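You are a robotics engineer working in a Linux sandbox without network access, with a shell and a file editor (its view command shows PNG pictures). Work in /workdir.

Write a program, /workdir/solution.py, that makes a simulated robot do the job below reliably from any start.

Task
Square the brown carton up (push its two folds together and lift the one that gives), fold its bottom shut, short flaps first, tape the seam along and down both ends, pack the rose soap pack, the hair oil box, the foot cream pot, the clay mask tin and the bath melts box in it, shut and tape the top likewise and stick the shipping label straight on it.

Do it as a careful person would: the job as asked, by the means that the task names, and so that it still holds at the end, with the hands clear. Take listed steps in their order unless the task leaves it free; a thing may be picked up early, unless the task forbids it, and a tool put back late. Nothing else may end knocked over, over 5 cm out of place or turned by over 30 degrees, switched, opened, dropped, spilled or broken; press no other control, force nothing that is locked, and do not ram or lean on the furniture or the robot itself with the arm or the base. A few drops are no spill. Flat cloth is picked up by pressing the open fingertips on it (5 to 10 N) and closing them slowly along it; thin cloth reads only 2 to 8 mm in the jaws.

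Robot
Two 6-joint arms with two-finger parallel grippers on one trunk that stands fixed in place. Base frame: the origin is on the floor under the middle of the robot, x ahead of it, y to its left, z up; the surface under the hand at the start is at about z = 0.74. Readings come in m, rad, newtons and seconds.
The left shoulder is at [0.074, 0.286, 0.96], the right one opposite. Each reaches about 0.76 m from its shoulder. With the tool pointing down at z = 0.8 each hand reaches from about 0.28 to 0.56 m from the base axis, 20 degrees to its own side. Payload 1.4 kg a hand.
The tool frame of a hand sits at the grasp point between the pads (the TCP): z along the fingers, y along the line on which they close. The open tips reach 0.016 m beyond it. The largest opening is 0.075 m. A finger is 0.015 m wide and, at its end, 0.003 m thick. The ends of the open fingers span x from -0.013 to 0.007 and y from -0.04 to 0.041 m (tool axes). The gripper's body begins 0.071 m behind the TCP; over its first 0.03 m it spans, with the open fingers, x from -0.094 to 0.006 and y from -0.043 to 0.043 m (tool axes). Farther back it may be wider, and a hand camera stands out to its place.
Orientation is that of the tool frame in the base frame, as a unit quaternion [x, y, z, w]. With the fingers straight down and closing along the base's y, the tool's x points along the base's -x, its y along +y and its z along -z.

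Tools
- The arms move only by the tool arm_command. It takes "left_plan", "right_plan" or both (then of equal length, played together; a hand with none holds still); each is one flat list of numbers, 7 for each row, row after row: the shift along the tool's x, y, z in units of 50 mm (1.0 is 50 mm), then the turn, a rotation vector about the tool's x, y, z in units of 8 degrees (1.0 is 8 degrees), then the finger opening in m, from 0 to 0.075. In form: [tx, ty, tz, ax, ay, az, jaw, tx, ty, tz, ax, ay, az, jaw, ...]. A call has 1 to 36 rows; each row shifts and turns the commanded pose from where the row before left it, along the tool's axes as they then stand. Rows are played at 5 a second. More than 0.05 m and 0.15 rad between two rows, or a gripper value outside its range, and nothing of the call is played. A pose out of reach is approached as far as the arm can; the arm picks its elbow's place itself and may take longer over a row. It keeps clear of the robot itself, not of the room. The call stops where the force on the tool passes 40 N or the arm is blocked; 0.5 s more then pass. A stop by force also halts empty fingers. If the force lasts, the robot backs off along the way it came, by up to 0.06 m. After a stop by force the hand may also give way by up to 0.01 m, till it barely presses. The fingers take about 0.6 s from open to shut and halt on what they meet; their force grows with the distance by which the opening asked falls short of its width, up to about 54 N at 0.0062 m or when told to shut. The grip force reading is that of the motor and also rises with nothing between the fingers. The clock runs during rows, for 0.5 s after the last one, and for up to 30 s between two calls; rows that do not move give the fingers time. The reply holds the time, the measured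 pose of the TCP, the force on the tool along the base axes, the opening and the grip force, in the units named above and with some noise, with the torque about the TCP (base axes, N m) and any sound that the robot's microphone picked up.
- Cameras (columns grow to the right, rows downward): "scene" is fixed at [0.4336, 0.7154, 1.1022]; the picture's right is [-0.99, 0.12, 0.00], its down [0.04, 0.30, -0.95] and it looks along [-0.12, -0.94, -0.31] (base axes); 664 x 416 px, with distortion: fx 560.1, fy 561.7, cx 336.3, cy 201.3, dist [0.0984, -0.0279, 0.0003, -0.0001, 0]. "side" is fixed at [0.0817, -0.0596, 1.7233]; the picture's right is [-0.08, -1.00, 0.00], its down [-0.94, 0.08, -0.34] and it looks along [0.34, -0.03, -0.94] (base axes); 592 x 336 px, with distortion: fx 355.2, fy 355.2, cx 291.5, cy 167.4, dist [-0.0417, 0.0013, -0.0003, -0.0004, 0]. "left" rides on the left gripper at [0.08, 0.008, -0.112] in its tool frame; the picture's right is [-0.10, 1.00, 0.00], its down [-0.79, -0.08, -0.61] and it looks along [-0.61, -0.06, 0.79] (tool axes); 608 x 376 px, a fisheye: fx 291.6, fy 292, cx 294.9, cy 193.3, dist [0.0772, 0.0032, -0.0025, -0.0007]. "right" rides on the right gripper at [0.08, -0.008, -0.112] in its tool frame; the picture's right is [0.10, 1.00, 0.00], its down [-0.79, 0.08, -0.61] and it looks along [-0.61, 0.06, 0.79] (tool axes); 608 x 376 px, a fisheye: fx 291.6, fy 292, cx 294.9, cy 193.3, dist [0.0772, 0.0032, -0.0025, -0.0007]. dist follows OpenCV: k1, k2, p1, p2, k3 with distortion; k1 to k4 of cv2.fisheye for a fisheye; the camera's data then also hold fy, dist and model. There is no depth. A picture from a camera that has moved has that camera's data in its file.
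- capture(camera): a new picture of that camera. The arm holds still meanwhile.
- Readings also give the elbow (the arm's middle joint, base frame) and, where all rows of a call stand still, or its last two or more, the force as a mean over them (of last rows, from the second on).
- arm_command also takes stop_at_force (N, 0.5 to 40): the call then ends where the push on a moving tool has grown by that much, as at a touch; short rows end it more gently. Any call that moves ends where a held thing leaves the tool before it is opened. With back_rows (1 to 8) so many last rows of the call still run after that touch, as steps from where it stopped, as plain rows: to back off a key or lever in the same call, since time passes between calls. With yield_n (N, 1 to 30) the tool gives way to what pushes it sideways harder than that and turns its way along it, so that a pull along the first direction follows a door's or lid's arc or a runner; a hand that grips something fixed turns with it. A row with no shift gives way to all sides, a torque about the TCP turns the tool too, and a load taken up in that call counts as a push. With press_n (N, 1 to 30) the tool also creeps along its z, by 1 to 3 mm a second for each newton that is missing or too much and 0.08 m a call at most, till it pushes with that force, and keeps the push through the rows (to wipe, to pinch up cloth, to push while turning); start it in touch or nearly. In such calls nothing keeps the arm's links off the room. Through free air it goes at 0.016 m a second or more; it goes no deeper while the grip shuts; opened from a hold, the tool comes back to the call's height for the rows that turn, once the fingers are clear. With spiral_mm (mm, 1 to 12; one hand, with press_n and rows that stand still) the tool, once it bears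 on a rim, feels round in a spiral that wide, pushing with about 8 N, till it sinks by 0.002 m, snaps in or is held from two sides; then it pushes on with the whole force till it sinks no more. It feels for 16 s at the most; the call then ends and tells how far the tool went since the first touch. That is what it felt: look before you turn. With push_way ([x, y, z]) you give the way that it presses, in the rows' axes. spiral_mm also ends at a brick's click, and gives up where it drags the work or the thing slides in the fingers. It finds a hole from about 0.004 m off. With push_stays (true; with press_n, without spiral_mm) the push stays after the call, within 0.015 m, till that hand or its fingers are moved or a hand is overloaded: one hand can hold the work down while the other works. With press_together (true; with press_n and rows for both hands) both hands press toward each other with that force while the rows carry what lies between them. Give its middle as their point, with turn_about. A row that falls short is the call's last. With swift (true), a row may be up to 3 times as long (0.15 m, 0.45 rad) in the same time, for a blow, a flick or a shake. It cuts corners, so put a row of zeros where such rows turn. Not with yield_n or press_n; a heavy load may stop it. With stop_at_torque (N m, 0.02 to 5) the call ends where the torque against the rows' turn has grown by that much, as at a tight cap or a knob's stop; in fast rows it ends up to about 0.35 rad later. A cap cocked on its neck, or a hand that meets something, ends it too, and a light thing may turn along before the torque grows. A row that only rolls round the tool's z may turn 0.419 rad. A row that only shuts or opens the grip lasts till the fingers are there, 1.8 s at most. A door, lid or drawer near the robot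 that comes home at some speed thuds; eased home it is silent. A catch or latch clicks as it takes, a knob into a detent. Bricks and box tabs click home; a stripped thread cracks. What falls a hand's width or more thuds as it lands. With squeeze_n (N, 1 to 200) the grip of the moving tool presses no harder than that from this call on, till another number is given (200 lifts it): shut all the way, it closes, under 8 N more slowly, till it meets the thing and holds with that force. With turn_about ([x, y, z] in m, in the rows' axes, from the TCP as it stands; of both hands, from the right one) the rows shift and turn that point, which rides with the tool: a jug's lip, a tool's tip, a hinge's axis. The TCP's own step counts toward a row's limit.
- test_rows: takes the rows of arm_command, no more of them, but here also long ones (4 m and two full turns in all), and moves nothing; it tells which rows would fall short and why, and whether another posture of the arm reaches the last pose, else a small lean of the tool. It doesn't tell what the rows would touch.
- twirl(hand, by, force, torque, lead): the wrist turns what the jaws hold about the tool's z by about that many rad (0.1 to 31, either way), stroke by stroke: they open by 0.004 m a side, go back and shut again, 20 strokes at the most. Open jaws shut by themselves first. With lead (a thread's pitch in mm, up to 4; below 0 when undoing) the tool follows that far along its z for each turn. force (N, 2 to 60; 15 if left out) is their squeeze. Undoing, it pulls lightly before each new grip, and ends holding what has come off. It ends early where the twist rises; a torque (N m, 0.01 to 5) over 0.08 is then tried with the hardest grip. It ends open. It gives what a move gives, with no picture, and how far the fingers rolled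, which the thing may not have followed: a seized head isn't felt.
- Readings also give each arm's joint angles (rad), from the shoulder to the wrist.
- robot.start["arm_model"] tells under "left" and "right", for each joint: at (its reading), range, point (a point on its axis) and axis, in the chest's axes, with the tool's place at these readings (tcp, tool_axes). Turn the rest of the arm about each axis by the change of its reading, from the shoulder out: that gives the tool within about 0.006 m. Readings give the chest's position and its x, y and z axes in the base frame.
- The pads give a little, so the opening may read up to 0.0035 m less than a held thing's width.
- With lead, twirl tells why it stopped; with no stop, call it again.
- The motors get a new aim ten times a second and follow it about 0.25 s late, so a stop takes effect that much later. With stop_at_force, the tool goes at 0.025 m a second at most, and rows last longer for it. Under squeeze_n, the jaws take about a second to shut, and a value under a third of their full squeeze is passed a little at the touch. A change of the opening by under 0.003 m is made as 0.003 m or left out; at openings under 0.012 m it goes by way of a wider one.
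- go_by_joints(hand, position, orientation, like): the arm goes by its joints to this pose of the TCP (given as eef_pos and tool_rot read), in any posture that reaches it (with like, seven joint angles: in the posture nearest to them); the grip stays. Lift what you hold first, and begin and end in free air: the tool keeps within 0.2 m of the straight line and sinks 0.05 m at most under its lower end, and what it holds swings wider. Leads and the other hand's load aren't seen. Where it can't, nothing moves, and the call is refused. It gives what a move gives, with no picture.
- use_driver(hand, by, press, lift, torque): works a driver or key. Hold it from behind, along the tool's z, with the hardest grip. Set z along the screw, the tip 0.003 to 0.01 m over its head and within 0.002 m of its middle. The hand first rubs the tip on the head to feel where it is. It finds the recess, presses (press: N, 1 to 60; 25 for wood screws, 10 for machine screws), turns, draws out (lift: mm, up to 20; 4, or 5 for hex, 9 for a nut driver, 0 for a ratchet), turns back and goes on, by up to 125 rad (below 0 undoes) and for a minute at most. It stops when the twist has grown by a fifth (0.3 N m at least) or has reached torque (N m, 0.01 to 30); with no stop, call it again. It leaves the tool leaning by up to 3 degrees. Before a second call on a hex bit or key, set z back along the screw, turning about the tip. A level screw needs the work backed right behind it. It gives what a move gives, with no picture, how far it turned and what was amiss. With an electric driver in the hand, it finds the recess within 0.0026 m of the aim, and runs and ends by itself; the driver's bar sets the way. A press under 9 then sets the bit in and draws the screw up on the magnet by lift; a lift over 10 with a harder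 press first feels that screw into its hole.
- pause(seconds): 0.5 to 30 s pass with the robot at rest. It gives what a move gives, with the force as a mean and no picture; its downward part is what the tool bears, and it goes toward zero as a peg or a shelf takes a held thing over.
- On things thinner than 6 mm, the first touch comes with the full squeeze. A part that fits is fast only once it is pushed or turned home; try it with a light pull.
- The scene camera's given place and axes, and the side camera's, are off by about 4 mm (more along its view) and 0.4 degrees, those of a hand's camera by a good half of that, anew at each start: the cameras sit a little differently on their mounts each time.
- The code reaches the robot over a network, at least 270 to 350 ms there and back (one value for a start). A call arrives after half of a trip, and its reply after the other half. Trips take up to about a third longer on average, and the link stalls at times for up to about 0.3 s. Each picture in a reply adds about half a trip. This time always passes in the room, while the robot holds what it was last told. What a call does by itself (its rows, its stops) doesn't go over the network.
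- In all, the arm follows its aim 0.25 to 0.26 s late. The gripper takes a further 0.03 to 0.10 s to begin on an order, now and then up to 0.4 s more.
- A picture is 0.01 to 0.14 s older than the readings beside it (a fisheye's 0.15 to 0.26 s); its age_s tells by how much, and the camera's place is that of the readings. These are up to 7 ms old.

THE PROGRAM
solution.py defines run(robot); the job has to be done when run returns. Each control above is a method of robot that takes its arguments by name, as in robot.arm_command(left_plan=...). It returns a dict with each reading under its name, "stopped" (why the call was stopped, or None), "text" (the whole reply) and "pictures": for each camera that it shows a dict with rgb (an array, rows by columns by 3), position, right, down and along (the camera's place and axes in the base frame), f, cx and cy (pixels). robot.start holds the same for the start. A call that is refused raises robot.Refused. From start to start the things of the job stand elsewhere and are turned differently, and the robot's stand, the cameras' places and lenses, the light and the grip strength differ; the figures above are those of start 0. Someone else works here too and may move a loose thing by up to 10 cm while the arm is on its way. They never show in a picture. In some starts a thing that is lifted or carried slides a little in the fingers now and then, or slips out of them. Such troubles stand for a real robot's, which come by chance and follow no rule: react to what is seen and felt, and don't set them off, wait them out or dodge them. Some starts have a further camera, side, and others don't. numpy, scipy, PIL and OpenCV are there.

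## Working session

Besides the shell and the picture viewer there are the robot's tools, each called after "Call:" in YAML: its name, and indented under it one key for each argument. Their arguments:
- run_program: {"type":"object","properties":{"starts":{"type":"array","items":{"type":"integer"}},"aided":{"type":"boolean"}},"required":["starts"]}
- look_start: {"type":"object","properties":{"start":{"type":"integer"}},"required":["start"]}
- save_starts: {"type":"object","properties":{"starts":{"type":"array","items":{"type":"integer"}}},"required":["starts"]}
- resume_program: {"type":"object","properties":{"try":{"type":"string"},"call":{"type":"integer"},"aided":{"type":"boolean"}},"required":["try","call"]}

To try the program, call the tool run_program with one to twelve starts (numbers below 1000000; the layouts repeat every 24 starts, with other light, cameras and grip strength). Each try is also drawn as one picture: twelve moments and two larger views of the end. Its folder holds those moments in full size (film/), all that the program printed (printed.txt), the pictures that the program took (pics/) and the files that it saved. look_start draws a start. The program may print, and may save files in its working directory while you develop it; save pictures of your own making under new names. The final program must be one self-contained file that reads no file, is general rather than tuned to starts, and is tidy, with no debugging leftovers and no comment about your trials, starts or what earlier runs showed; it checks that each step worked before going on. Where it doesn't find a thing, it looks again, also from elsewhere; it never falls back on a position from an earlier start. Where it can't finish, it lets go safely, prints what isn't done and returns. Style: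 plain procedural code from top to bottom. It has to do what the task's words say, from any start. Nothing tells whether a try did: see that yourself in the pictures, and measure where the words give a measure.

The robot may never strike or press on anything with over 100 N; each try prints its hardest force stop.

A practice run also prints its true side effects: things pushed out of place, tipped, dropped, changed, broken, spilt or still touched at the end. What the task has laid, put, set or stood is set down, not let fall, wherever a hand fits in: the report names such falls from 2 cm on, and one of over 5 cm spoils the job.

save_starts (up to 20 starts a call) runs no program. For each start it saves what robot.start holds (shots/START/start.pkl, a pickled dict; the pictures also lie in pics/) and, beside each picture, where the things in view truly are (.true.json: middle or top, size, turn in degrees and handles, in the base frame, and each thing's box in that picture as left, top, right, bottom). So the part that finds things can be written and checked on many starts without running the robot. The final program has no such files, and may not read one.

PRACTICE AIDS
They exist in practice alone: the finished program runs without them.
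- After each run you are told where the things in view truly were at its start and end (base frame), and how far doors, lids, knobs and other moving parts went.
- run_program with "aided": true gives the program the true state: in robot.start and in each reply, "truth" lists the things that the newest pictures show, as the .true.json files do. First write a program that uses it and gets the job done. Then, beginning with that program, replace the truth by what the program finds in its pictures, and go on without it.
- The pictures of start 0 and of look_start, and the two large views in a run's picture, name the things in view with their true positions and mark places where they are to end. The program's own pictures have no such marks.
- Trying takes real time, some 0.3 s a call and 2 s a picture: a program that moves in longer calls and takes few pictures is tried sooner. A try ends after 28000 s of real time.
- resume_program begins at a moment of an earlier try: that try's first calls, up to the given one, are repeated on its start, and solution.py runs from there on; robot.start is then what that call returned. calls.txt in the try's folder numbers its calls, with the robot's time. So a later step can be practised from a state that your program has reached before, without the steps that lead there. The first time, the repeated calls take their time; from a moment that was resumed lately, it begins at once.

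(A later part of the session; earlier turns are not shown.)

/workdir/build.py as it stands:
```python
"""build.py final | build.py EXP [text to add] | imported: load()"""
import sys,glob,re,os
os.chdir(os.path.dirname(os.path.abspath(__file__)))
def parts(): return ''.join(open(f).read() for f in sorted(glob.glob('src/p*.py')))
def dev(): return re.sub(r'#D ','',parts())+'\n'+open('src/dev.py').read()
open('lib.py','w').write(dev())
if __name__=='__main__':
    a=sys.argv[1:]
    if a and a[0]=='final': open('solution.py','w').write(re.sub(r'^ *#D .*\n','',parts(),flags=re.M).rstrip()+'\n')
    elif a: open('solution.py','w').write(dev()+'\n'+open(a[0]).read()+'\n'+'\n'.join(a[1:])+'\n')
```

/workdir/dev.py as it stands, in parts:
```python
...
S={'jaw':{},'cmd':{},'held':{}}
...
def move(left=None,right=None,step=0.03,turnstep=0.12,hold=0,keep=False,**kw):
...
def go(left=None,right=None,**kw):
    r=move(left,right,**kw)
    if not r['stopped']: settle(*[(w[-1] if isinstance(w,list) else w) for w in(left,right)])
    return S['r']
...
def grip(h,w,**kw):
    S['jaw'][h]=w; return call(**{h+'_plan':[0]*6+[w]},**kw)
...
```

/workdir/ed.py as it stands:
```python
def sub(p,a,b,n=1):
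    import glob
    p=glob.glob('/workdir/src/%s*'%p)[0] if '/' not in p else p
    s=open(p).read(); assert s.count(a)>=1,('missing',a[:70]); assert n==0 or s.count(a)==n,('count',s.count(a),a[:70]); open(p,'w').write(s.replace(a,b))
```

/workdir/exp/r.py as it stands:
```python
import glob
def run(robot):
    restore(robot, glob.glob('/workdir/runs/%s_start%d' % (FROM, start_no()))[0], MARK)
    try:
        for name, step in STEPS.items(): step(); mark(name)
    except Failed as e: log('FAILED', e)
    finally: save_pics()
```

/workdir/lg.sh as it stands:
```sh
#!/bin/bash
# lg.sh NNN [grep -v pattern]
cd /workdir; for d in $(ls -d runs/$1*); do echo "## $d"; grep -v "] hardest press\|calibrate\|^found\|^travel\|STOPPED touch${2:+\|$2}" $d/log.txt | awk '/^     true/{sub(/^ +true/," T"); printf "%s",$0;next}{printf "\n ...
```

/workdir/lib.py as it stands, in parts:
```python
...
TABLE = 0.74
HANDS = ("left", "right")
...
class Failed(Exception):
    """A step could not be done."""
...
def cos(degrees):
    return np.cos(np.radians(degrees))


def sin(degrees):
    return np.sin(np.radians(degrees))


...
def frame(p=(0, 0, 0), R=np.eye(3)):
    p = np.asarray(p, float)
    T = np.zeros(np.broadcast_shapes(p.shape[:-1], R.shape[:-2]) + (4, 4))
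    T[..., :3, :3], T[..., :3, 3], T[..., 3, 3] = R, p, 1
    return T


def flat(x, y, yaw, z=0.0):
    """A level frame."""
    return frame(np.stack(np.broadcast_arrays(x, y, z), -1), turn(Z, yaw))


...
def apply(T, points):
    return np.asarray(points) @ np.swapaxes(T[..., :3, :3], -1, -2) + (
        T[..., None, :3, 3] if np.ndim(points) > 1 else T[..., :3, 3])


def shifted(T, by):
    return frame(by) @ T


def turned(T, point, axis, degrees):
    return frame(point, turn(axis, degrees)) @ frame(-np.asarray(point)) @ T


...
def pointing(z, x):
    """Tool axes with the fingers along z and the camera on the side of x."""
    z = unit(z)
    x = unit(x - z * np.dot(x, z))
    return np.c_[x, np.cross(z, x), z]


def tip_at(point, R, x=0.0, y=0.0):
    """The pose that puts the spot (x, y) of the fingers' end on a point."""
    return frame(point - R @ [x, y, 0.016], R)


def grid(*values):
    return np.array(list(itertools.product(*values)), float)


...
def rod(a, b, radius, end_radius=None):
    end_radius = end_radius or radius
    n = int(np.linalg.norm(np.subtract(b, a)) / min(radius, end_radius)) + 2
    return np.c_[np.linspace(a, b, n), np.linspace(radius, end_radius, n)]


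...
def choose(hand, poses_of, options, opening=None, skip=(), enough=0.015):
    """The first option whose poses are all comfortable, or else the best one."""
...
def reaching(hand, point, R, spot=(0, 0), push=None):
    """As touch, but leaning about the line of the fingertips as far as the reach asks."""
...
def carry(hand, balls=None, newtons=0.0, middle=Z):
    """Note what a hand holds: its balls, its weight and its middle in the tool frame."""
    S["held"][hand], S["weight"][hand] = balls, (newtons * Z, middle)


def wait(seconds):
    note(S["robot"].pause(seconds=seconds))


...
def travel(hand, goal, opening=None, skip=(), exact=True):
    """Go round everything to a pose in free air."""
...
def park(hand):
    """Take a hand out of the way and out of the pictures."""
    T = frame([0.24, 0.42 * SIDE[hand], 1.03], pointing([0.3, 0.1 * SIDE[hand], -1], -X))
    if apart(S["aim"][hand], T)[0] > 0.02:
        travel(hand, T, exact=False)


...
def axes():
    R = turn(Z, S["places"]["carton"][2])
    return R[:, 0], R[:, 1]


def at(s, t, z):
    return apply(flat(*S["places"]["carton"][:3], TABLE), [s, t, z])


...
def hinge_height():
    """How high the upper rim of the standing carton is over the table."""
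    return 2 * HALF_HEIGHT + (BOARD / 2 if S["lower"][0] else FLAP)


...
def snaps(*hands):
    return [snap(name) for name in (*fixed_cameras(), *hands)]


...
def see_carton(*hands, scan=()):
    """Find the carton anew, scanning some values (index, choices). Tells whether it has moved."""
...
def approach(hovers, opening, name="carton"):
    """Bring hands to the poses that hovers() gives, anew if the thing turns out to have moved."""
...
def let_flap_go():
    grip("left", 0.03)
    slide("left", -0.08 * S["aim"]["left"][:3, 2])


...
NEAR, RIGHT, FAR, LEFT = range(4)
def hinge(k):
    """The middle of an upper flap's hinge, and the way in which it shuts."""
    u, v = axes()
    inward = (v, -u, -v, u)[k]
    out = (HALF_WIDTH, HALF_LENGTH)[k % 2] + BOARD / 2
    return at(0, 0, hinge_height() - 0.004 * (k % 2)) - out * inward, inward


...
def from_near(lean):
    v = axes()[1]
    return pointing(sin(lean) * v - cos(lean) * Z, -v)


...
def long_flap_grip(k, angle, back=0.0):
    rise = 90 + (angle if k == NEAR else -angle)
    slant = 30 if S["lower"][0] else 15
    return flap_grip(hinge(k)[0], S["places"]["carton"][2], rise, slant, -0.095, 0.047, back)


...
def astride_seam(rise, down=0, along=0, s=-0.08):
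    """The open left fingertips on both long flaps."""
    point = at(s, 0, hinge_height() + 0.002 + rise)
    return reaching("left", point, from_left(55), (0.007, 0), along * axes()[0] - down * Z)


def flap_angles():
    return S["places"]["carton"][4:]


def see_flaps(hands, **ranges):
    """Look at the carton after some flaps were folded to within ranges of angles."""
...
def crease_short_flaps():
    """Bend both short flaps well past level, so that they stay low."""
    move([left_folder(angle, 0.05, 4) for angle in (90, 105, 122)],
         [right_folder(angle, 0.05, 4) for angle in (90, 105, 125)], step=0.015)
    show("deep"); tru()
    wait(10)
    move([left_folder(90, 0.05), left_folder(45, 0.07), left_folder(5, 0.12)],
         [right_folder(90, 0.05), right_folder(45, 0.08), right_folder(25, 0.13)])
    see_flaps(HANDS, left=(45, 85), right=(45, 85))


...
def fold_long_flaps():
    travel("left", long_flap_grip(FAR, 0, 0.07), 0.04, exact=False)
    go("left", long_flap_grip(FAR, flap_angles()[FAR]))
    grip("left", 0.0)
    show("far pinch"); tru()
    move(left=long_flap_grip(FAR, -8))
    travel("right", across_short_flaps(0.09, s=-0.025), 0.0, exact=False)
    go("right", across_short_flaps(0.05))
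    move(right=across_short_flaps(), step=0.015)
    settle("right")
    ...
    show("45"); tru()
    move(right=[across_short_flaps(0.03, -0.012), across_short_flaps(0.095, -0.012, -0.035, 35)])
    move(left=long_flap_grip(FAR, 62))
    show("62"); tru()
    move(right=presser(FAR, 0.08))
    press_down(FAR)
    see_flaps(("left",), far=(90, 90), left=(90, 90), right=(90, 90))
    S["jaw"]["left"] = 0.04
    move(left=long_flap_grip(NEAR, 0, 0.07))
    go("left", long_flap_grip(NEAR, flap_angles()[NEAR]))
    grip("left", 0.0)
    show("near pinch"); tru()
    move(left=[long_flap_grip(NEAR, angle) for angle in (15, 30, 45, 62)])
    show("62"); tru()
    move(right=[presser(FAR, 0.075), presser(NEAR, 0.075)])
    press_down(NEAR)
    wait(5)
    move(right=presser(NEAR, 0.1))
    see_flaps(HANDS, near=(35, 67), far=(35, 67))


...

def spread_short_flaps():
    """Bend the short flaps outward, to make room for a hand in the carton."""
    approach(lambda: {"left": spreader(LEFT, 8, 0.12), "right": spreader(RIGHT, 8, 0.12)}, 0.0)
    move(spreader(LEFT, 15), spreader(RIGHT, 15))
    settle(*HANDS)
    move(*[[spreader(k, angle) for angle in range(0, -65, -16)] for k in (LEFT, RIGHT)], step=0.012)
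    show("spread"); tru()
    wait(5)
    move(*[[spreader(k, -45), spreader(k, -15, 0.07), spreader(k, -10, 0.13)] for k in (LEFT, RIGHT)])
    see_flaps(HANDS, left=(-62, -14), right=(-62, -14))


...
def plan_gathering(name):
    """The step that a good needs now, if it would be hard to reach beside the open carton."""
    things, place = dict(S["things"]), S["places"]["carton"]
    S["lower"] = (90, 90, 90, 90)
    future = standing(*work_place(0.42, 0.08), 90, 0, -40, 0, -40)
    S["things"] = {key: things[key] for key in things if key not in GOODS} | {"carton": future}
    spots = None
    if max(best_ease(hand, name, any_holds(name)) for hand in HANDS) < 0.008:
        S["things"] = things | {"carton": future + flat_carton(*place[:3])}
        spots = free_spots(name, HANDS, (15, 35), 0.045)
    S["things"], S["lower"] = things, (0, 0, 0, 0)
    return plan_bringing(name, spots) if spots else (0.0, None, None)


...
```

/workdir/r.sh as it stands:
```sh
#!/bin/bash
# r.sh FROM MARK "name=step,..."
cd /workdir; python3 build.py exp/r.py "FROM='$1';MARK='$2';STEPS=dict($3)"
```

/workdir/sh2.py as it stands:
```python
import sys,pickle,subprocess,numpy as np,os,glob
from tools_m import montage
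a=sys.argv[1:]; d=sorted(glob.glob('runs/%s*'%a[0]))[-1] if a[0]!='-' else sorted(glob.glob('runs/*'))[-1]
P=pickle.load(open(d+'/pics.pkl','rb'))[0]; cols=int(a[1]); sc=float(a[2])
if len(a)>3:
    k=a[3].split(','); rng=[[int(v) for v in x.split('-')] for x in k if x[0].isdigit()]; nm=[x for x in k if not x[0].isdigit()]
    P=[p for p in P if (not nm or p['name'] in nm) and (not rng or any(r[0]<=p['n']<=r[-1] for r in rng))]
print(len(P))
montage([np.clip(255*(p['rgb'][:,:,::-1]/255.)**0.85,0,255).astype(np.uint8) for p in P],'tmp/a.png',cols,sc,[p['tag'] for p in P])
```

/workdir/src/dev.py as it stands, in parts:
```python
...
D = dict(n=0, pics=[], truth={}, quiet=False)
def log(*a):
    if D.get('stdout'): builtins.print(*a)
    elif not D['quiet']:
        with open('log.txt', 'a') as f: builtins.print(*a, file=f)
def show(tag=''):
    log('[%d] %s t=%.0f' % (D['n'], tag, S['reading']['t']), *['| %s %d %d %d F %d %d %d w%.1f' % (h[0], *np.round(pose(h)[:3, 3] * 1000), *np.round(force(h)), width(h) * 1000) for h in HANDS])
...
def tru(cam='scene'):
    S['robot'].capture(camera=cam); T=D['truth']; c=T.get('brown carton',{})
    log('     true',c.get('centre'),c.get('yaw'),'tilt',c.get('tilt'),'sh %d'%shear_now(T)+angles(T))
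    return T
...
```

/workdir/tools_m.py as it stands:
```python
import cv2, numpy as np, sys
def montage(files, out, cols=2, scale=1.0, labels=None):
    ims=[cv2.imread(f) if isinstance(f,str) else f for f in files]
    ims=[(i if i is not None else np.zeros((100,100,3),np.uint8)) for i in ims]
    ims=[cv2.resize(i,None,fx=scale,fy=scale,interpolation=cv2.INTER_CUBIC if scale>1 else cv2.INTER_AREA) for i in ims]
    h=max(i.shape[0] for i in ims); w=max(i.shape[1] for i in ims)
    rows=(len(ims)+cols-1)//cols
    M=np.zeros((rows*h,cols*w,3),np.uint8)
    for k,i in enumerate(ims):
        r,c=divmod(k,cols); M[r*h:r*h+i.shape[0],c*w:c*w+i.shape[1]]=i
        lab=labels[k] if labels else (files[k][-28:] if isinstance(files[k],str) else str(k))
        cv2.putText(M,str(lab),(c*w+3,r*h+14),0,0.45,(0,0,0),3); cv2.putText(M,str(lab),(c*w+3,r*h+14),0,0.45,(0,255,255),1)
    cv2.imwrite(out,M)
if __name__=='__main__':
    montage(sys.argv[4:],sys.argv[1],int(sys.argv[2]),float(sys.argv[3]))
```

Call:
run_program:
  starts: [6]
  aided: true

```text
start 6: the program ran to its end; ended at 16 s after 29 calls; force stops 0; side effects: none; picture: runs/077_start6/film.png
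truly, at the start (base frame, m): brown carton middle [0.525, -0.155, 0.742], turned -90.0 degrees; rose soap pack middle [0.443, 0.167, 0.754], turned 77.0 degrees; brown carton inside top [0.483, -0.155, 0.818], turned -90.0 degrees; hair oil box middle [0.535, 0.183, 0.757], turned 78.0 degrees; foot cream pot middle [0.4, -0.02, 0.759], turned -7.0 degrees; clay mask tin middle [0.543, 0.063, 0.754], turned 20.0 degrees; bath melts box middle [0.421, 0.079, 0.758], turned 4.0 degrees; shipping label middle [0.64, 0.115, 0.815], turned -90.0 degrees; purple face cloth middle [0.452, 0.385, 0.768], its own corners [[0.475, 0.497, 0.743], [0.511, 0.38, 0.745], [0.418, 0.271, 0.743], [0.516, 0.402, 0.786]], 21% lying open; brown carton left bottom flap middle [0.443, -0.125, 0.748], turned to 0.0 degrees (shut 90.0, open 0.0); brown carton front bottom flap middle [0.439, -0.155, 0.742], turned to 0.0 degrees (shut 90.0, open 0.0); brown carton back bottom flap middle [0.439, -0.305, 0.751], turned to 0.0 degrees (shut 90.0, open 0.0); brown carton left wall middle [0.525, -0.125, 0.748], turned to 2.0 degrees (shut 90.0, open 0.0); brown carton right bottom flap middle [0.443, -0.335, 0.744], turned to -0.0 degrees (shut 90.0, open 0.0); brown carton back wall middle [0.525, -0.305, 0.751], turned to 178.0 degrees (shut 90.0, open 0.0); brown carton left top flap middle [0.607, -0.125, 0.748], turned to 0.0 degrees (shut 90.0, open 0.0)
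truly, at the end (base frame, m): brown carton middle [0.525, -0.155, 0.742], turned -90.0 degrees; rose soap pack middle [0.443, 0.167, 0.754], turned 77.0 degrees; brown carton inside top [0.483, -0.155, 0.818], turned -90.0 degrees; hair oil box middle [0.535, 0.183, 0.757], turned 78.0 degrees; foot cream pot middle [0.4, -0.02, 0.759], turned -7.0 degrees; clay mask tin middle [0.543, 0.063, 0.754], turned 20.0 degrees; bath melts box middle [0.421, 0.079, 0.758], turned 4.0 degrees; shipping label middle [0.64, 0.115, 0.815], turned -90.0 degrees; purple face cloth middle [0.452, 0.385, 0.768], its own corners [[0.475, 0.497, 0.743], [0.511, 0.38, 0.745], [0.418, 0.271, 0.743], [0.516, 0.402, 0.786]], 21% lying open; brown carton right bottom flap middle [0.443, -0.335, 0.744], turned to -0.0 degrees (shut 90.0, open 0.0); brown carton back bottom flap middle [0.439, -0.305, 0.751], turned to 0.0 degrees (shut 90.0, open 0.0); brown carton right wall middle [0.525, -0.335, 0.744], turned to 2.0 degrees (shut 90.0, open 0.0); brown carton back wall middle [0.525, -0.305, 0.751], turned to 178.0 degrees (shut 90.0, open 0.0); soap dish middle [0.1, -0.8, 0.852], turned -180.0 degrees; teal tape gun middle [0.559, -0.526, 0.769], turned 10.0 degrees; brown carton front bottom flap middle [0.439, -0.155, 0.742], turned to 0.0 degrees (shut 90.0, open 0.0)
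truly, parts that move: brown carton left bottom flap turns from 90 (shut) to 0 (open) degrees: 0 at the start, 0 to 0 on the way, 0 at the end; brown carton front bottom flap turns from 90 (shut) to 0 (open) degrees: 0 at the start, 0 to 0 on the way, 0 at the end; brown carton back bottom flap turns from 90 (shut) to 0 (open) degrees: 0 at the start, 0 to 0 on the way, 0 at the end; brown carton left wall turns from 90 (shut) to 0 (open) degrees: 2 at the start, 2 to 2 on the way, 2 at the end; brown carton right bottom flap turns from 90 (shut) to 0 (open) degrees: -0 at the start, -0 to -0 on the way, -0 at the end; brown carton back wall turns from 90 (shut) to 0 (open) degrees: 178 at the start, 178 to 178 on the way, 178 at the end; brown carton left top flap turns from 90 (shut) to 0 (open) degrees: 0 at the start, 0 to 0 on the way, 0 at the end; brown carton right wall turns from 90 (shut) to 0 (open) degrees: 2 at the start, 2 to 2 on the way, 2 at the end
```

```bash
cd /workdir; ./lg.sh 077
```

```text
## runs/077_start6

90 -50 near0 x 0.244 gap -31 ball -23 [ 0.027 -0.068 0.87 0.022]
90 -50 near62 x 0.372 gap -4 ball -23 [0.168 0.01 0.867 0.022]
90 -50 far none every row is in reach
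90 -50 astr x 0.316 gap -7 ball -23 [ 0.165 -0.02 0.853 0.022]
90 -50 fold none every row is in reach
90 -50 stop x 0.356 gap -3 ball -23 [0.169 0.023 0.843 0.022]
90 -50 end x 0.348 gap -2 ball -23 [0.17 0.045 0.839 0.022]
90 -58 near0 x 0.228 gap -31 ball -23 [ 0.032 -0.039 0.87 0.022]
90 -58 near62 x 0.340 gap -5 ball -23 [0.167 0.037 0.867 0.022]
90 -58 far none every row is in reach
90 -58 astr x 0.292 gap -4 ball -23 [ 0.167 -0. 0.853 0.022]
90 -58 fold none every row is in reach
90 -58 stop x 0.324 gap -2 ball -23 [0.17 0.047 0.843 0.022]
90 -58 end x 0.316 gap 1 ball -23 [0.174 0.068 0.839 0.022]
90 -66 near0 x 0.196 gap -31 ball -23 [ 0.024 -0.013 0.87 0.022]
90 -66 near62 x 0.308 gap -2 ball -23 [0.17 0.059 0.867 0.022]
90 -66 far none every row is in reach
90 -66 astr x 0.260 gap -7 ball -23 [0.164 0.015 0.853 0.022]
90 -66 fold none every row is in reach
90 -66 stop x 0.284 gap -6 ball -23 [0.166 0.066 0.843 0.022]
90 -66 end x 0.276 gap 0 ball -23 [0.172 0.085 0.839 0.022]
0 -58 near0 x 0.228 gap 4 ball -23 [ 0.041 -0.044 0.907 0.022]
0 -58 near62 x 0.204 gap 14 ball -23 [-0.006 0.01 0.916 0.022]
0 -58 far none every row is in reach
0 -58 astr none every row is in reach
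0 -58 fold none every row is in reach
0 -58 stop none every row is in reach
0 -58 end x 0.316 gap 1 ball -23 [0.174 0.068 0.839 0.022]
```

```bash
cd /workdir; python3 - <<'E'
from ed import sub
sub('p9f','''def spread_short_flaps():''','''def near_flap_grip(angle, reach=0.055):
    u, v = axes()
    along = cos(angle) * Z + sin(angle) * v
    return frame(hinge(NEAR)[0] + 0.04 * u + reach * along, pointing(-along, -u))


def spread_long_flaps():
    """With the far flap in the left hand, bend both long flaps outward."""
    def bend(*parts):
        move([turned(held, hinge(FAR)[0], axes()[0], -40 * part) for part in parts],
             [near_flap_grip(-16 * part) for part in parts], step=0.012)

    held = S["aim"]["left"]
    travel("right", near_flap_grip(0, 0.12), 0.05, exact=False)
    go("right", near_flap_grip(0))
    grip("right", 0.0)
    bend(0.33, 0.67, 1)
    #D show("long spread"); tru()
    wait(5)
    bend(0.55)
    grip("right", 0.03)
    move(right=near_flap_grip(-9, 0.13))
    let_flap_go()
    see_flaps(HANDS, near=(-16, 0), far=(-30, -6))


def spread_short_flaps():''')
sub('p9f','90, 0, -40, 0, -40)','90, -8, -40, -22, -40)')
sub('p9c','travel("left", long_flap_grip(FAR, 0, 0.07)','travel("left", long_flap_grip(FAR, flap_angles()[FAR], 0.07)')
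sub('p9c','move(left=long_flap_grip(NEAR, 0, 0.07))','move(left=long_flap_grip(NEAR, flap_angles()[NEAR], 0.07))')
sub('p9c','''    see_flaps(HANDS, left=(45, 85), right=(45, 85))
''','''    see_flaps(HANDS, left=(-3, 85), right=(-3, 85))
    if min(flap_angles()[[LEFT, RIGHT]]) < 40:
        raise Failed("the short flaps are not folded")
''')
sub('p9c','''    see_flaps(HANDS, near=(35, 67), far=(35, 67))
''','''    see_flaps(HANDS, near=(3, 67), far=(3, 67))
    if min(flap_angles()[[NEAR, FAR]]) < 30:
        raise Failed("the long flaps are not folded")
''')
open('src/p9g_label.py','w').write('''# -------------------------------------------------------------------- labelling

def label_grip(T, lean, side, back=0.0, rise=0.0):
    """The left fingers on the near end of a label that lies in the frame T."""
    z = sin(lean) * X - cos(lean) * Z
    return T @ tip_at([-0.042 - back, 0, rise - 0.003], pointing(z, side * Y))


def on_feeder():
    return flat(*S["places"]["label"], TABLE + 0.075)


def on_lid():
    return flat(*at(0, -0.035, 0)[:2], S["places"]["carton"][2], TABLE + hinge_height() + 0.003)


def take_label():
    how = []

    def taking(side, lean):
        return [label_grip(on_feeder(), lean, side, *more) for more in ((0.05, 0), (0, 0), (-0.02, 0.08))]

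    def hovers():
        how[:] = choose("left", taking, grid([1, -1], [65, 75, 55, 45]), 0.04, ("label",))[0][::-1]
        return {"left": label_grip(on_feeder(), *how, 0.06, 0.04)}

    park("right")
    approach(hovers, 0.04, "label")
    go("left", label_grip(on_feeder(), *how, 0.045))
    go("left", label_grip(on_feeder(), *how), step=0.012)
    #D show("at label"); snaps("left")
    grip("left", 0.0)
    #D show("pinch"); snaps("left")
    move(left=[label_grip(on_feeder(), *how, -0.35 * rise, rise) for rise in (0.03, 0.06)], step=0.008)
    #D show("peel"); snaps("left")
    move(left=[label_grip(on_feeder(), *how, -0.35 * rise, rise) for rise in (0.09, 0.12)], step=0.008)
    #D show("peeled"); snaps("left"); label_truth()
    S["label side"] = how[1]


''')
open('src/dev.py','a').write('''
def label_truth():
    t=D['truth'].get('shipping label'); log('     label',t and {k:v for k,v in t.items() if k not in('name','box')})
''')
E
./r.sh 069 seen "label=take_label,over=lambda:(travel('left',label_grip(on_lid(),60,S['label side'],0,0.08)),look_at('right',at(0,-0.03,0.2),0.2),snaps(*HANDS),label_truth())"
```

```text
(no output)
```

Call:
resume_program:
  try: "069_start6"
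  call: 329
  aided: true

```text
start 6: the program ran to its end; ended at 635 s after 33 calls; force stops 0; side effects: order label is still touched; picture: runs/078_start6/film.png
truly, at the start (base frame, m): brown carton middle [0.525, -0.155, 0.742], turned -90.0 degrees; rose soap pack middle [0.443, 0.167, 0.754], turned 77.0 degrees; brown carton inside top [0.483, -0.155, 0.818], turned -90.0 degrees; hair oil box middle [0.535, 0.183, 0.757], turned 78.0 degrees; foot cream pot middle [0.4, -0.02, 0.759], turned -7.0 degrees; clay mask tin middle [0.543, 0.063, 0.754], turned 20.0 degrees; bath melts box middle [0.421, 0.079, 0.758], turned 4.0 degrees; shipping label middle [0.64, 0.115, 0.815], turned -90.0 degrees; purple face cloth middle [0.452, 0.385, 0.768], its own corners [[0.475, 0.497, 0.743], [0.511, 0.38, 0.745], [0.418, 0.271, 0.743], [0.516, 0.402, 0.786]], 21% lying open; brown carton left bottom flap middle [0.443, -0.125, 0.748], turned to 0.0 degrees (shut 90.0, open 0.0); brown carton front bottom flap middle [0.439, -0.155, 0.742], turned to 0.0 degrees (shut 90.0, open 0.0); brown carton back bottom flap middle [0.439, -0.305, 0.751], turned to 0.0 degrees (shut 90.0, open 0.0); brown carton left wall middle [0.525, -0.125, 0.748], turned to 2.0 degrees (shut 90.0, open 0.0); brown carton right bottom flap middle [0.443, -0.335, 0.744], turned to -0.0 degrees (shut 90.0, open 0.0); brown carton back wall middle [0.525, -0.305, 0.751], turned to 178.0 degrees (shut 90.0, open 0.0); brown carton left top flap middle [0.607, -0.125, 0.748], turned to 0.0 degrees (shut 90.0, open 0.0)
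truly, at the end (base frame, m): brown carton middle [0.375, -0.22, 0.864], turned -60.0 degrees; rose soap pack middle [0.443, 0.167, 0.754], turned 77.0 degrees; brown carton inside top [0.442, -0.181, 0.906], turned -60.0 degrees; hair oil box middle [0.535, 0.183, 0.757], turned 78.0 degrees; foot cream pot middle [0.399, -0.015, 0.759], turned -7.0 degrees; clay mask tin middle [0.543, 0.063, 0.754], turned 20.0 degrees; bath melts box middle [0.421, 0.079, 0.758], turned 4.0 degrees; shipping label middle [0.407, -0.192, 0.956], turned -150.0 degrees; brown carton left bottom flap middle [0.408, -0.125, 0.908], turned to 90.0 degrees (shut 90.0, open 0.0); brown carton front bottom flap middle [0.408, -0.201, 0.912], turned to 90.2 degrees (shut 90.0, open 0.0); brown carton back bottom flap middle [0.478, -0.168, 0.912], turned to 90.3 degrees (shut 90.0, open 0.0); brown carton left wall middle [0.39, -0.092, 0.864], turned to 87.4 degrees (shut 90.0, open 0.0); brown carton right bottom flap middle [0.479, -0.243, 0.908], turned to 90.0 degrees (shut 90.0, open 0.0); brown carton back wall middle [0.511, -0.149, 0.864], turned to 92.6 degrees (shut 90.0, open 0.0); brown carton right wall middle [0.497, -0.277, 0.864], turned to 87.4 degrees (shut 90.0, open 0.0); brown carton left top flap middle [0.39, -0.092, 0.782], turned to 1.4 degrees (shut 90.0, open 0.0)
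truly, parts that move: brown carton left bottom flap turns from 90 (shut) to 0 (open) degrees: 0 at the start, 0 to 90 on the way, 90 at the end; brown carton front bottom flap turns from 90 (shut) to 0 (open) degrees: 0 at the start, 0 to 90.3 on the way, 90.2 at the end; brown carton back bottom flap turns from 90 (shut) to 0 (open) degrees: 0 at the start, 0 to 90.3 on the way, 90.3 at the end; brown carton left wall turns from 90 (shut) to 0 (open) degrees: 2 at the start, 2 to 87.4 on the way, 87.4 at the end; brown carton right bottom flap turns from 90 (shut) to 0 (open) degrees: -0 at the start, -0 to 90 on the way, 90 at the end; brown carton back wall turns from 90 (shut) to 0 (open) degrees: 178 at the start, 92.6 to 178 on the way, 92.6 at the end; brown carton left top flap turns from 90 (shut) to 0 (open) degrees: 0 at the start, 0 to 1.4 on the way, 1.4 at the end; brown carton right wall turns from 90 (shut) to 0 (open) degrees: 87.4 at the start, 87.4 to 87.4 on the way, 87.4 at the end
```

```bash
cd /workdir; W=330 ./lg.sh 078; python3 sh2.py 078 3 0.75 left,right,scene
```

```text
## runs/078_start6

choose left taking [ 1. 65.] ease 0.024
 seen label [0.638 0.118 0.333] 0.76 err -2 3 yaw 0.3
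[339] at label t=613 | l 582 117 819 F -4 2 3 w40.0 | r 243 -416 1023 F 0 0 0 w74.7
[343] pinch t=616 | l 584 118 828 F -7 1 7 w0.2 | r 243 -416 1023 F 1 -1 0 w74.7
[347] peel t=620 | l 602 117 873 F -1 0 -3 w0.2 | r 243 -416 1023 F 1 0 0 w74.7
[351] peeled t=623 | l 620 116 934 F 1 0 -2 w0.2 | r 243 -416 1023 F 1 0 0 w74.7
 label {'centre': [0.666, 0.112, 0.898], 'size': [0.076, 0.114, 0.0], 'yaw': -91.0, 'tilt': 40, 'foot_top_z': [0.864, 0.931]}
== label at call 354 t=623
choose right viewing [ 0. 0. 35.] ease 0.032
 label {'centre': [0.407, -0.192, 0.956], 'size': [0.076, 0.114, 0.0], 'yaw': -150.0, 'tilt': 43, 'foot_top_z': [0.919, 0.993]}
== over at call 362 t=633

13
```

View /workdir/tmp/a.png

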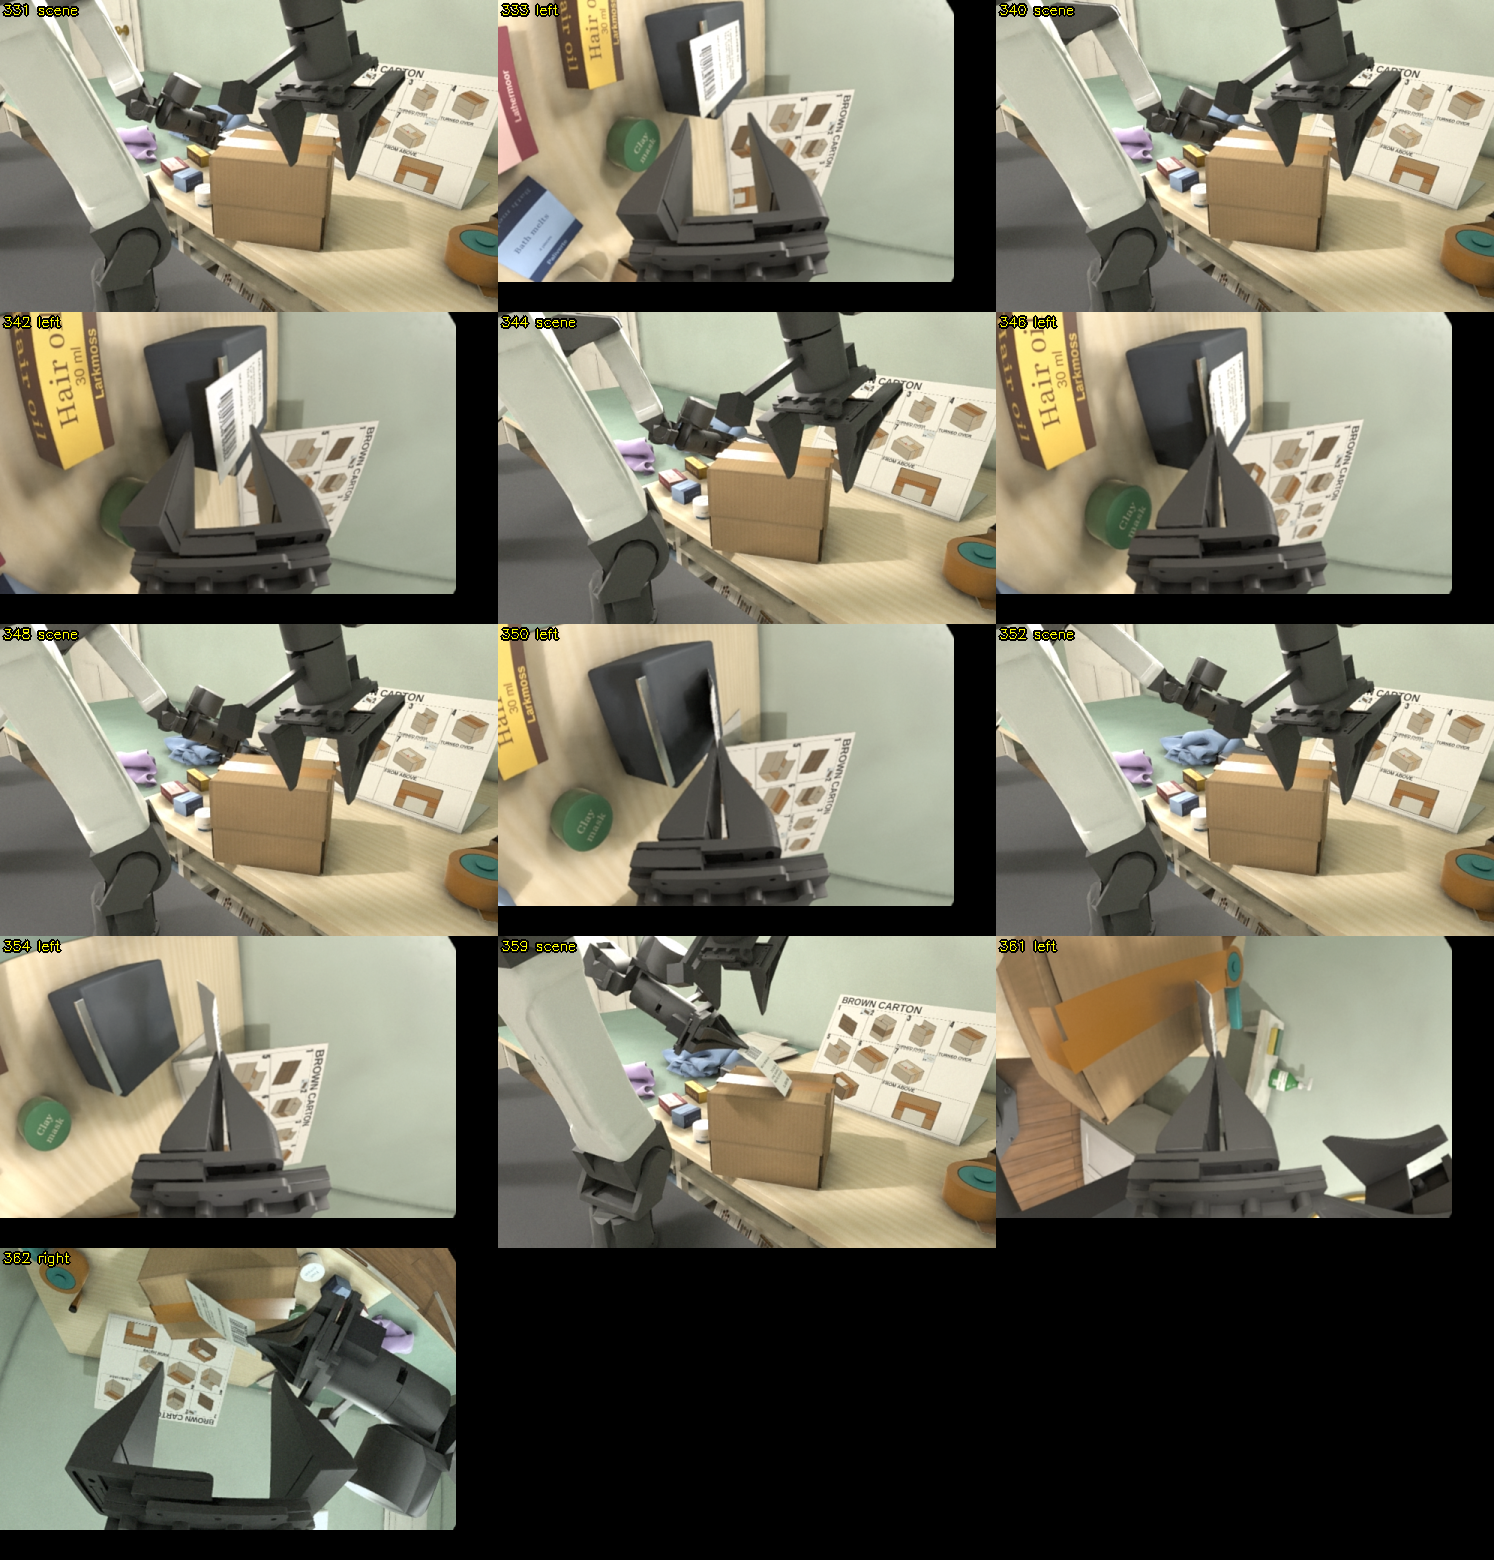

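```bash
cd /workdir; python3 - <<'E'
from ed import sub
sub('p9g','[-0.042 - back, 0, rise - 0.003]','[-0.044 - back, 0, rise]')
sub('p9g','''    #D show("at label"); snaps("left")
''','')
sub('p9g','''    #D show("pinch"); snaps("left")
    move(left=[label_grip(on_feeder(), *how, -0.35 * rise, rise) for rise in (0.03, 0.06)], step=0.008)
    #D show("peel"); snaps("left")
    move(left=[label_grip(on_feeder(), *how, -0.35 * rise, rise) for rise in (0.09, 0.12)], step=0.008)
    #D show("peeled"); snaps("left"); label_truth()
    S["label side"] = how[1]
''','''    #D show("pinch")
    move(left=label_grip(on_feeder(), *how, -0.04, 0.12), step=0.008)
    #D show("peeled"); snaps("left"); label_truth()
    S["label side"] = how[1]


def on_label(along, across, rise, push=0):
    """The shut right fingers over the label."""
    return reaching("right", apply(on_lid(), [along, across, rise]), from_near(12), push=-push * Z)


def lay_label():
    def lowering(angle, rise=0.0):
        return label_grip(on_lid(), 58, S["label side"], 0.1 * (cos(angle) - 1), 0.1 * sin(angle) + rise)

    carry("left", rod((0, 0, 0.03), (0, 0, 0.09), 0.045))
    travel("left", lowering(45, 0.05), exact=False)
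    carry("left")
    see_carton("left")
    go("left", lowering(45, 0.015))
    #D show("over"); tru(); label_truth()
    move(left=[lowering(angle) for angle in (42, 30, 18, 5)], step=0.008)
    #D show("lowered"); tru(); label_truth(); snaps("left")
    travel("right", on_label(0.04, 0, 0.04), 0.0)
    for along in (0.04, 0.02, 0):
        move(right=[on_label(along, 0, 0.008), on_label(along, 0, 0, 9)], step=0.006)
        if along:
            move(right=on_label(along, 0, 0.008), step=0.006)
    #D show("pinned"); tru(); label_truth(); snaps(*HANDS)
    grip("left", 0.014)
    move(left=[shifted(lowering(5), 0.004 * Z - 0.03 * axes()[0]), astride_seam(0.03, s=-0.1)], step=0.008)
    #D show("let go"); tru(); label_truth(); snaps(*HANDS)
    S["jaw"]["left"] = 0.05
    move(left=[astride_seam(0.01, s=-0.093), astride_seam(0, 20, s=-0.093)], step=0.008)
    for across, end in grid([0, 0.024, -0.024], [-0.054, 0.054]):
        move(right=[on_label(0, across, 0.008), on_label(0, across, 0, 8),
                    on_label(end, across, 0, 8), on_label(end, across, 0.008)], step=0.008)
        #D show("wiped")
    move(astride_seam(0.05, s=-0.1), on_label(0.04, 0, 0.1))
    #D tru(); label_truth(); snaps(*HANDS)
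''')
E
./r.sh 069 seen "label=take_label,lay=lay_label"
```

```text
(no output)
```

Call:
resume_program:
  try: "069_start6"
  call: 329
  aided: true

```text
start 6: the program ran to its end; ended at 698 s after 61 calls; force stops 0; side effects: none; picture: runs/079_start6/film.png
truly, at the start (base frame, m): brown carton middle [0.525, -0.155, 0.742], turned -90.0 degrees; rose soap pack middle [0.443, 0.167, 0.754], turned 77.0 degrees; brown carton inside top [0.483, -0.155, 0.818], turned -90.0 degrees; hair oil box middle [0.535, 0.183, 0.757], turned 78.0 degrees; foot cream pot middle [0.4, -0.02, 0.759], turned -7.0 degrees; clay mask tin middle [0.543, 0.063, 0.754], turned 20.0 degrees; bath melts box middle [0.421, 0.079, 0.758], turned 4.0 degrees; shipping label middle [0.64, 0.115, 0.815], turned -90.0 degrees; purple face cloth middle [0.452, 0.385, 0.768], its own corners [[0.475, 0.497, 0.743], [0.511, 0.38, 0.745], [0.418, 0.271, 0.743], [0.516, 0.402, 0.786]], 21% lying open; brown carton left bottom flap middle [0.443, -0.125, 0.748], turned to 0.0 degrees (shut 90.0, open 0.0); brown carton front bottom flap middle [0.439, -0.155, 0.742], turned to 0.0 degrees (shut 90.0, open 0.0); brown carton back bottom flap middle [0.439, -0.305, 0.751], turned to 0.0 degrees (shut 90.0, open 0.0); brown carton left wall middle [0.525, -0.125, 0.748], turned to 2.0 degrees (shut 90.0, open 0.0); brown carton right bottom flap middle [0.443, -0.335, 0.744], turned to -0.0 degrees (shut 90.0, open 0.0); brown carton back wall middle [0.525, -0.305, 0.751], turned to 178.0 degrees (shut 90.0, open 0.0); brown carton left top flap middle [0.607, -0.125, 0.748], turned to 0.0 degrees (shut 90.0, open 0.0)
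truly, at the end (base frame, m): brown carton middle [0.376, -0.219, 0.864], turned -62.0 degrees; rose soap pack middle [0.443, 0.167, 0.754], turned 77.0 degrees; brown carton inside top [0.444, -0.183, 0.906], turned -62.0 degrees; hair oil box middle [0.535, 0.183, 0.757], turned 78.0 degrees; foot cream pot middle [0.399, -0.015, 0.759], turned -7.0 degrees; clay mask tin middle [0.543, 0.063, 0.754], turned 20.0 degrees; bath melts box middle [0.421, 0.079, 0.758], turned 4.0 degrees; shipping label middle [0.417, -0.206, 0.914], turned -152.0 degrees; brown carton left bottom flap middle [0.412, -0.126, 0.908], turned to 90.0 degrees (shut 90.0, open 0.0); brown carton left wall middle [0.396, -0.092, 0.864], turned to 87.4 degrees (shut 90.0, open 0.0); brown carton front bottom flap middle [0.41, -0.201, 0.912], turned to 90.3 degrees (shut 90.0, open 0.0); brown carton right bottom flap middle [0.479, -0.247, 0.908], turned to 90.0 degrees (shut 90.0, open 0.0); brown carton back bottom flap middle [0.481, -0.171, 0.912], turned to 90.1 degrees (shut 90.0, open 0.0); brown carton right wall middle [0.495, -0.281, 0.864], turned to 87.4 degrees (shut 90.0, open 0.0); brown carton back wall middle [0.515, -0.154, 0.864], turned to 92.6 degrees (shut 90.0, open 0.0); brown carton left top flap middle [0.396, -0.092, 0.781], turned to 1.3 degrees (shut 90.0, open 0.0)
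truly, parts that move: brown carton left bottom flap turns from 90 (shut) to 0 (open) degrees: 0 at the start, 0 to 90 on the way, 90 at the end; brown carton front bottom flap turns from 90 (shut) to 0 (open) degrees: 0 at the start, 0 to 90.3 on the way, 90.3 at the end; brown carton back bottom flap turns from 90 (shut) to 0 (open) degrees: 0 at the start, 0 to 90.3 on the way, 90.1 at the end; brown carton left wall turns from 90 (shut) to 0 (open) degrees: 2 at the start, 2 to 87.4 on the way, 87.4 at the end; brown carton right bottom flap turns from 90 (shut) to 0 (open) degrees: -0 at the start, -0 to 90 on the way, 90 at the end; brown carton back wall turns from 90 (shut) to 0 (open) degrees: 178 at the start, 92.6 to 178 on the way, 92.6 at the end; brown carton left top flap turns from 90 (shut) to 0 (open) degrees: 0 at the start, 0 to 1.4 on the way, 1.3 at the end; brown carton right wall turns from 90 (shut) to 0 (open) degrees: 87.4 at the start, 87.4 to 87.4 on the way, 87.4 at the end
```

```bash
cd /workdir; W=330 ./lg.sh 079; python3 sh2.py 079 3 0.7 left,right,350-500
```

```text
## runs/079_start6

choose left taking [ 1. 65.] ease 0.027
 seen label [0.638 0.118 0.262] 0.75 err -2 3 yaw 0.3
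[340] pinch t=614 | l 582 117 829 F -5 -2 5 w0.2 | r 243 -417 1023 F 0 0 1 w74.7
[341] peeled t=618 | l 616 114 937 F 0 0 -2 w0.2 | r 243 -417 1023 F 1 -1 0 w74.7
 label {'centre': [0.664, 0.112, 0.901], 'size': [0.076, 0.114, 0.0], 'yaw': -90.0, 'tilt': 39, 'foot_top_z': [0.867, 0.934]}
== label at call 344 t=618
 seen [ 0.446 -0.181 -57.523 86.254 84.589 89.581 86.822 86.703] 0.69 err 0 -1 yaw 0.5 sh 87
[351] over t=629 | l 402 -175 1006 F -2 2 -2 w0.2 | r 243 -417 1023 F 0 0 0 w74.7 T [0.379, -0.217, 0.864] -58.0 tilt 90 sh 87
 label {'centre': [0.425, -0.217, 0.964], 'size': [0.076, 0.114, 0.0], 'yaw': -148.0, 'tilt': 44, 'foot_top_z': [0.926, 1.002]}
[353] lowered t=633 | l 391 -153 936 F 0 0 3 w0.2 | r 243 -417 1023 F 0 0 0 w74.7 T [0.379, -0.218, 0.864] -58.0 tilt 90 sh 87
 label {'centre': [0.421, -0.204, 0.924], 'size': [0.076, 0.114, 0.0], 'yaw': -148.0, 'tilt': 0, 'foot_top_z': [0.914, 0.934]}
[365] pinned t=650 | l 392 -153 936 F 1 0 2 w0.2 | r 417 -203 931 F -1 -2 20 w0.0 T [0.381, -0.218, 0.864] -58.0 tilt 90 sh 87
 label {'centre': [0.423, -0.204, 0.923], 'size': [0.076, 0.114, 0.0], 'yaw': -148.0, 'tilt': 0, 'foot_top_z': [0.914, 0.933]}
[372] let go t=661 | l 392 -90 959 F -1 0 -2 w14.2 | r 418 -203 931 F 0 -2 21 w0.0 T [0.382, -0.218, 0.864] -58.0 tilt 90 sh 87
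 label {'centre': [0.422, -0.202, 0.916], 'size': [0.076, 0.114, 0.0], 'yaw': -148.0, 'tilt': 0, 'foot_top_z': [0.913, 0.919]}
[379] wiped t=671 | l 383 -88 913 F -3 6 22 w50.2 | r 392 -159 933 F -3 -2 0 w0.0
[380] wiped t=675 | l 384 -90 914 F -2 4 21 w50.2 | r 442 -245 934 F -1 0 -1 w0.0
[381] wiped t=680 | l 384 -90 914 F -2 4 20 w50.2 | r 411 -147 933 F -3 -2 -1 w0.0
[382] wiped t=685 | l 383 -93 916 F -2 5 20 w50.2 | r 459 -231 933 F 0 -1 -2 w0.0
[383] wiped t=690 | l 383 -92 915 F -1 3 20 w50.2 | r 373 -174 933 F 3 -1 0 w0.0
[384] wiped t=694 | l 383 -95 916 F -2 4 20 w50.2 | r 421 -257 935 F -2 0 0 w0.0 T [0.376, -0.219, 0.864] -62.0 tilt 90 sh 87
 label {'centre': [0.417, -0.206, 0.914], 'size': [0.076, 0.114, 0.0], 'yaw': -152.0, 'tilt': 0, 'foot_top_z': [0.914, 0.914]}
== lay at call 390 t=696

7
```

View /workdir/tmp/a.png

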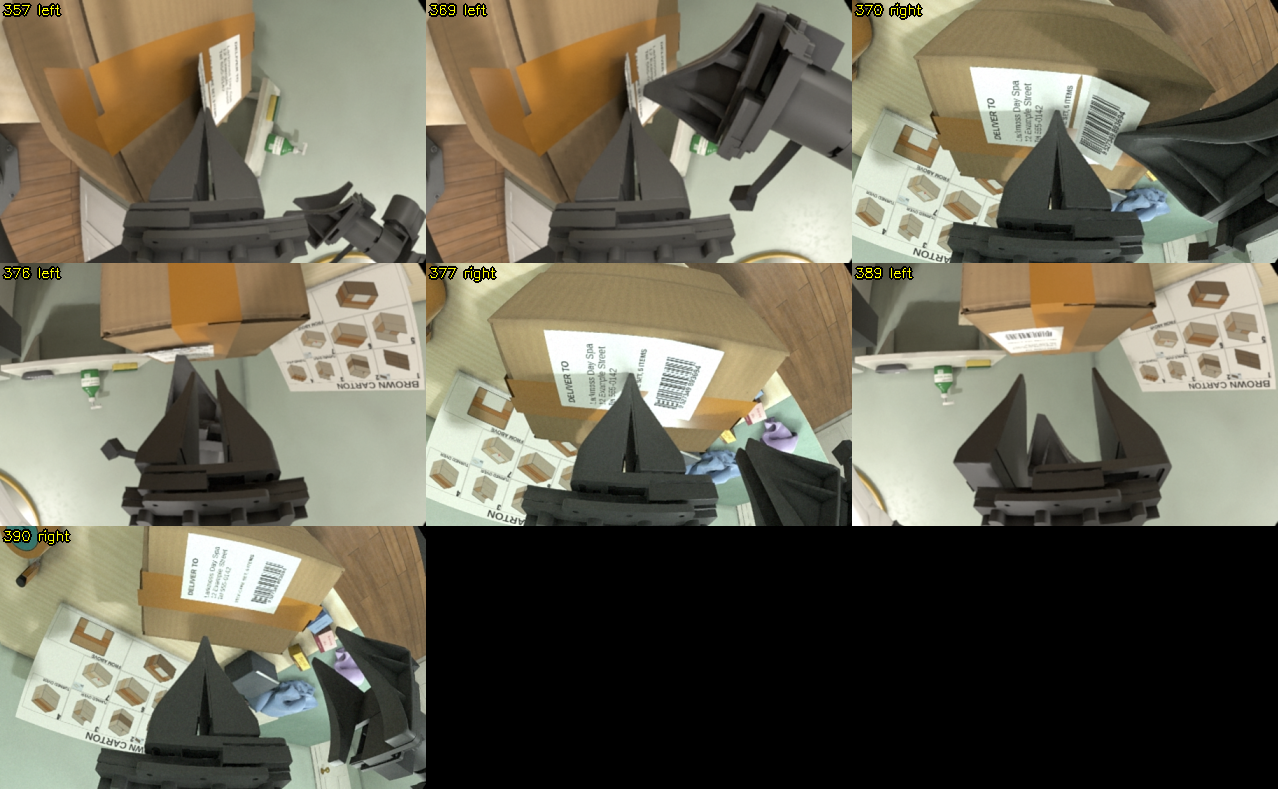

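```bash
cd /workdir; python3 - <<'E'
from ed import sub
sub('p9g','0.1 * (cos(angle) - 1), 0.1 * sin(angle) + rise','0.103 * (cos(angle) - 1), 0.1 * sin(angle) + rise')
for a in ('    #D show("over"); tru(); label_truth()\n','    #D show("pinned"); tru(); label_truth(); snaps(*HANDS)\n','    #D show("let go"); tru(); label_truth(); snaps(*HANDS)\n','        #D show("wiped")\n'): sub('p9g',a,'')
sub('p9g','tru(); label_truth(); snaps("left")','tru(); label_truth()')
sub('p9g','show("peeled"); snaps("left"); label_truth()','show("peeled")')
sub('p9g','[on_label(along, 0, 0.008), on_label(along, 0, 0, 9)]','[on_label(along, 0, 0.008), on_label(along, 0, 0.001, 6)]')
E
./r.sh 070 tipped "stand=lambda:(stand_up(*work_place(0.42,0.08)),spread_long_flaps()),spread=spread_short_flaps,**{k.split()[1]:(lambda k=k:pack_good(k)) for k in GOODS},short=fold_spread_flaps,long=fold_long_flaps,hold=hold_seam,gun=take_gun,taped=lay_tape,laid=lambda:put_gun_down(S['places']['gun']),label=take_label,lay=lay_label"; grep -n "laid\|taped" runs/069*/solution.py | tail -1 | cut -c1-300
```

```text
1979:FROM='064';MARK='gun';STEPS=dict(taped=lay_tape,laid=lambda:put_gun_down(S['places']['gun']),seen=inspect_ends)
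```

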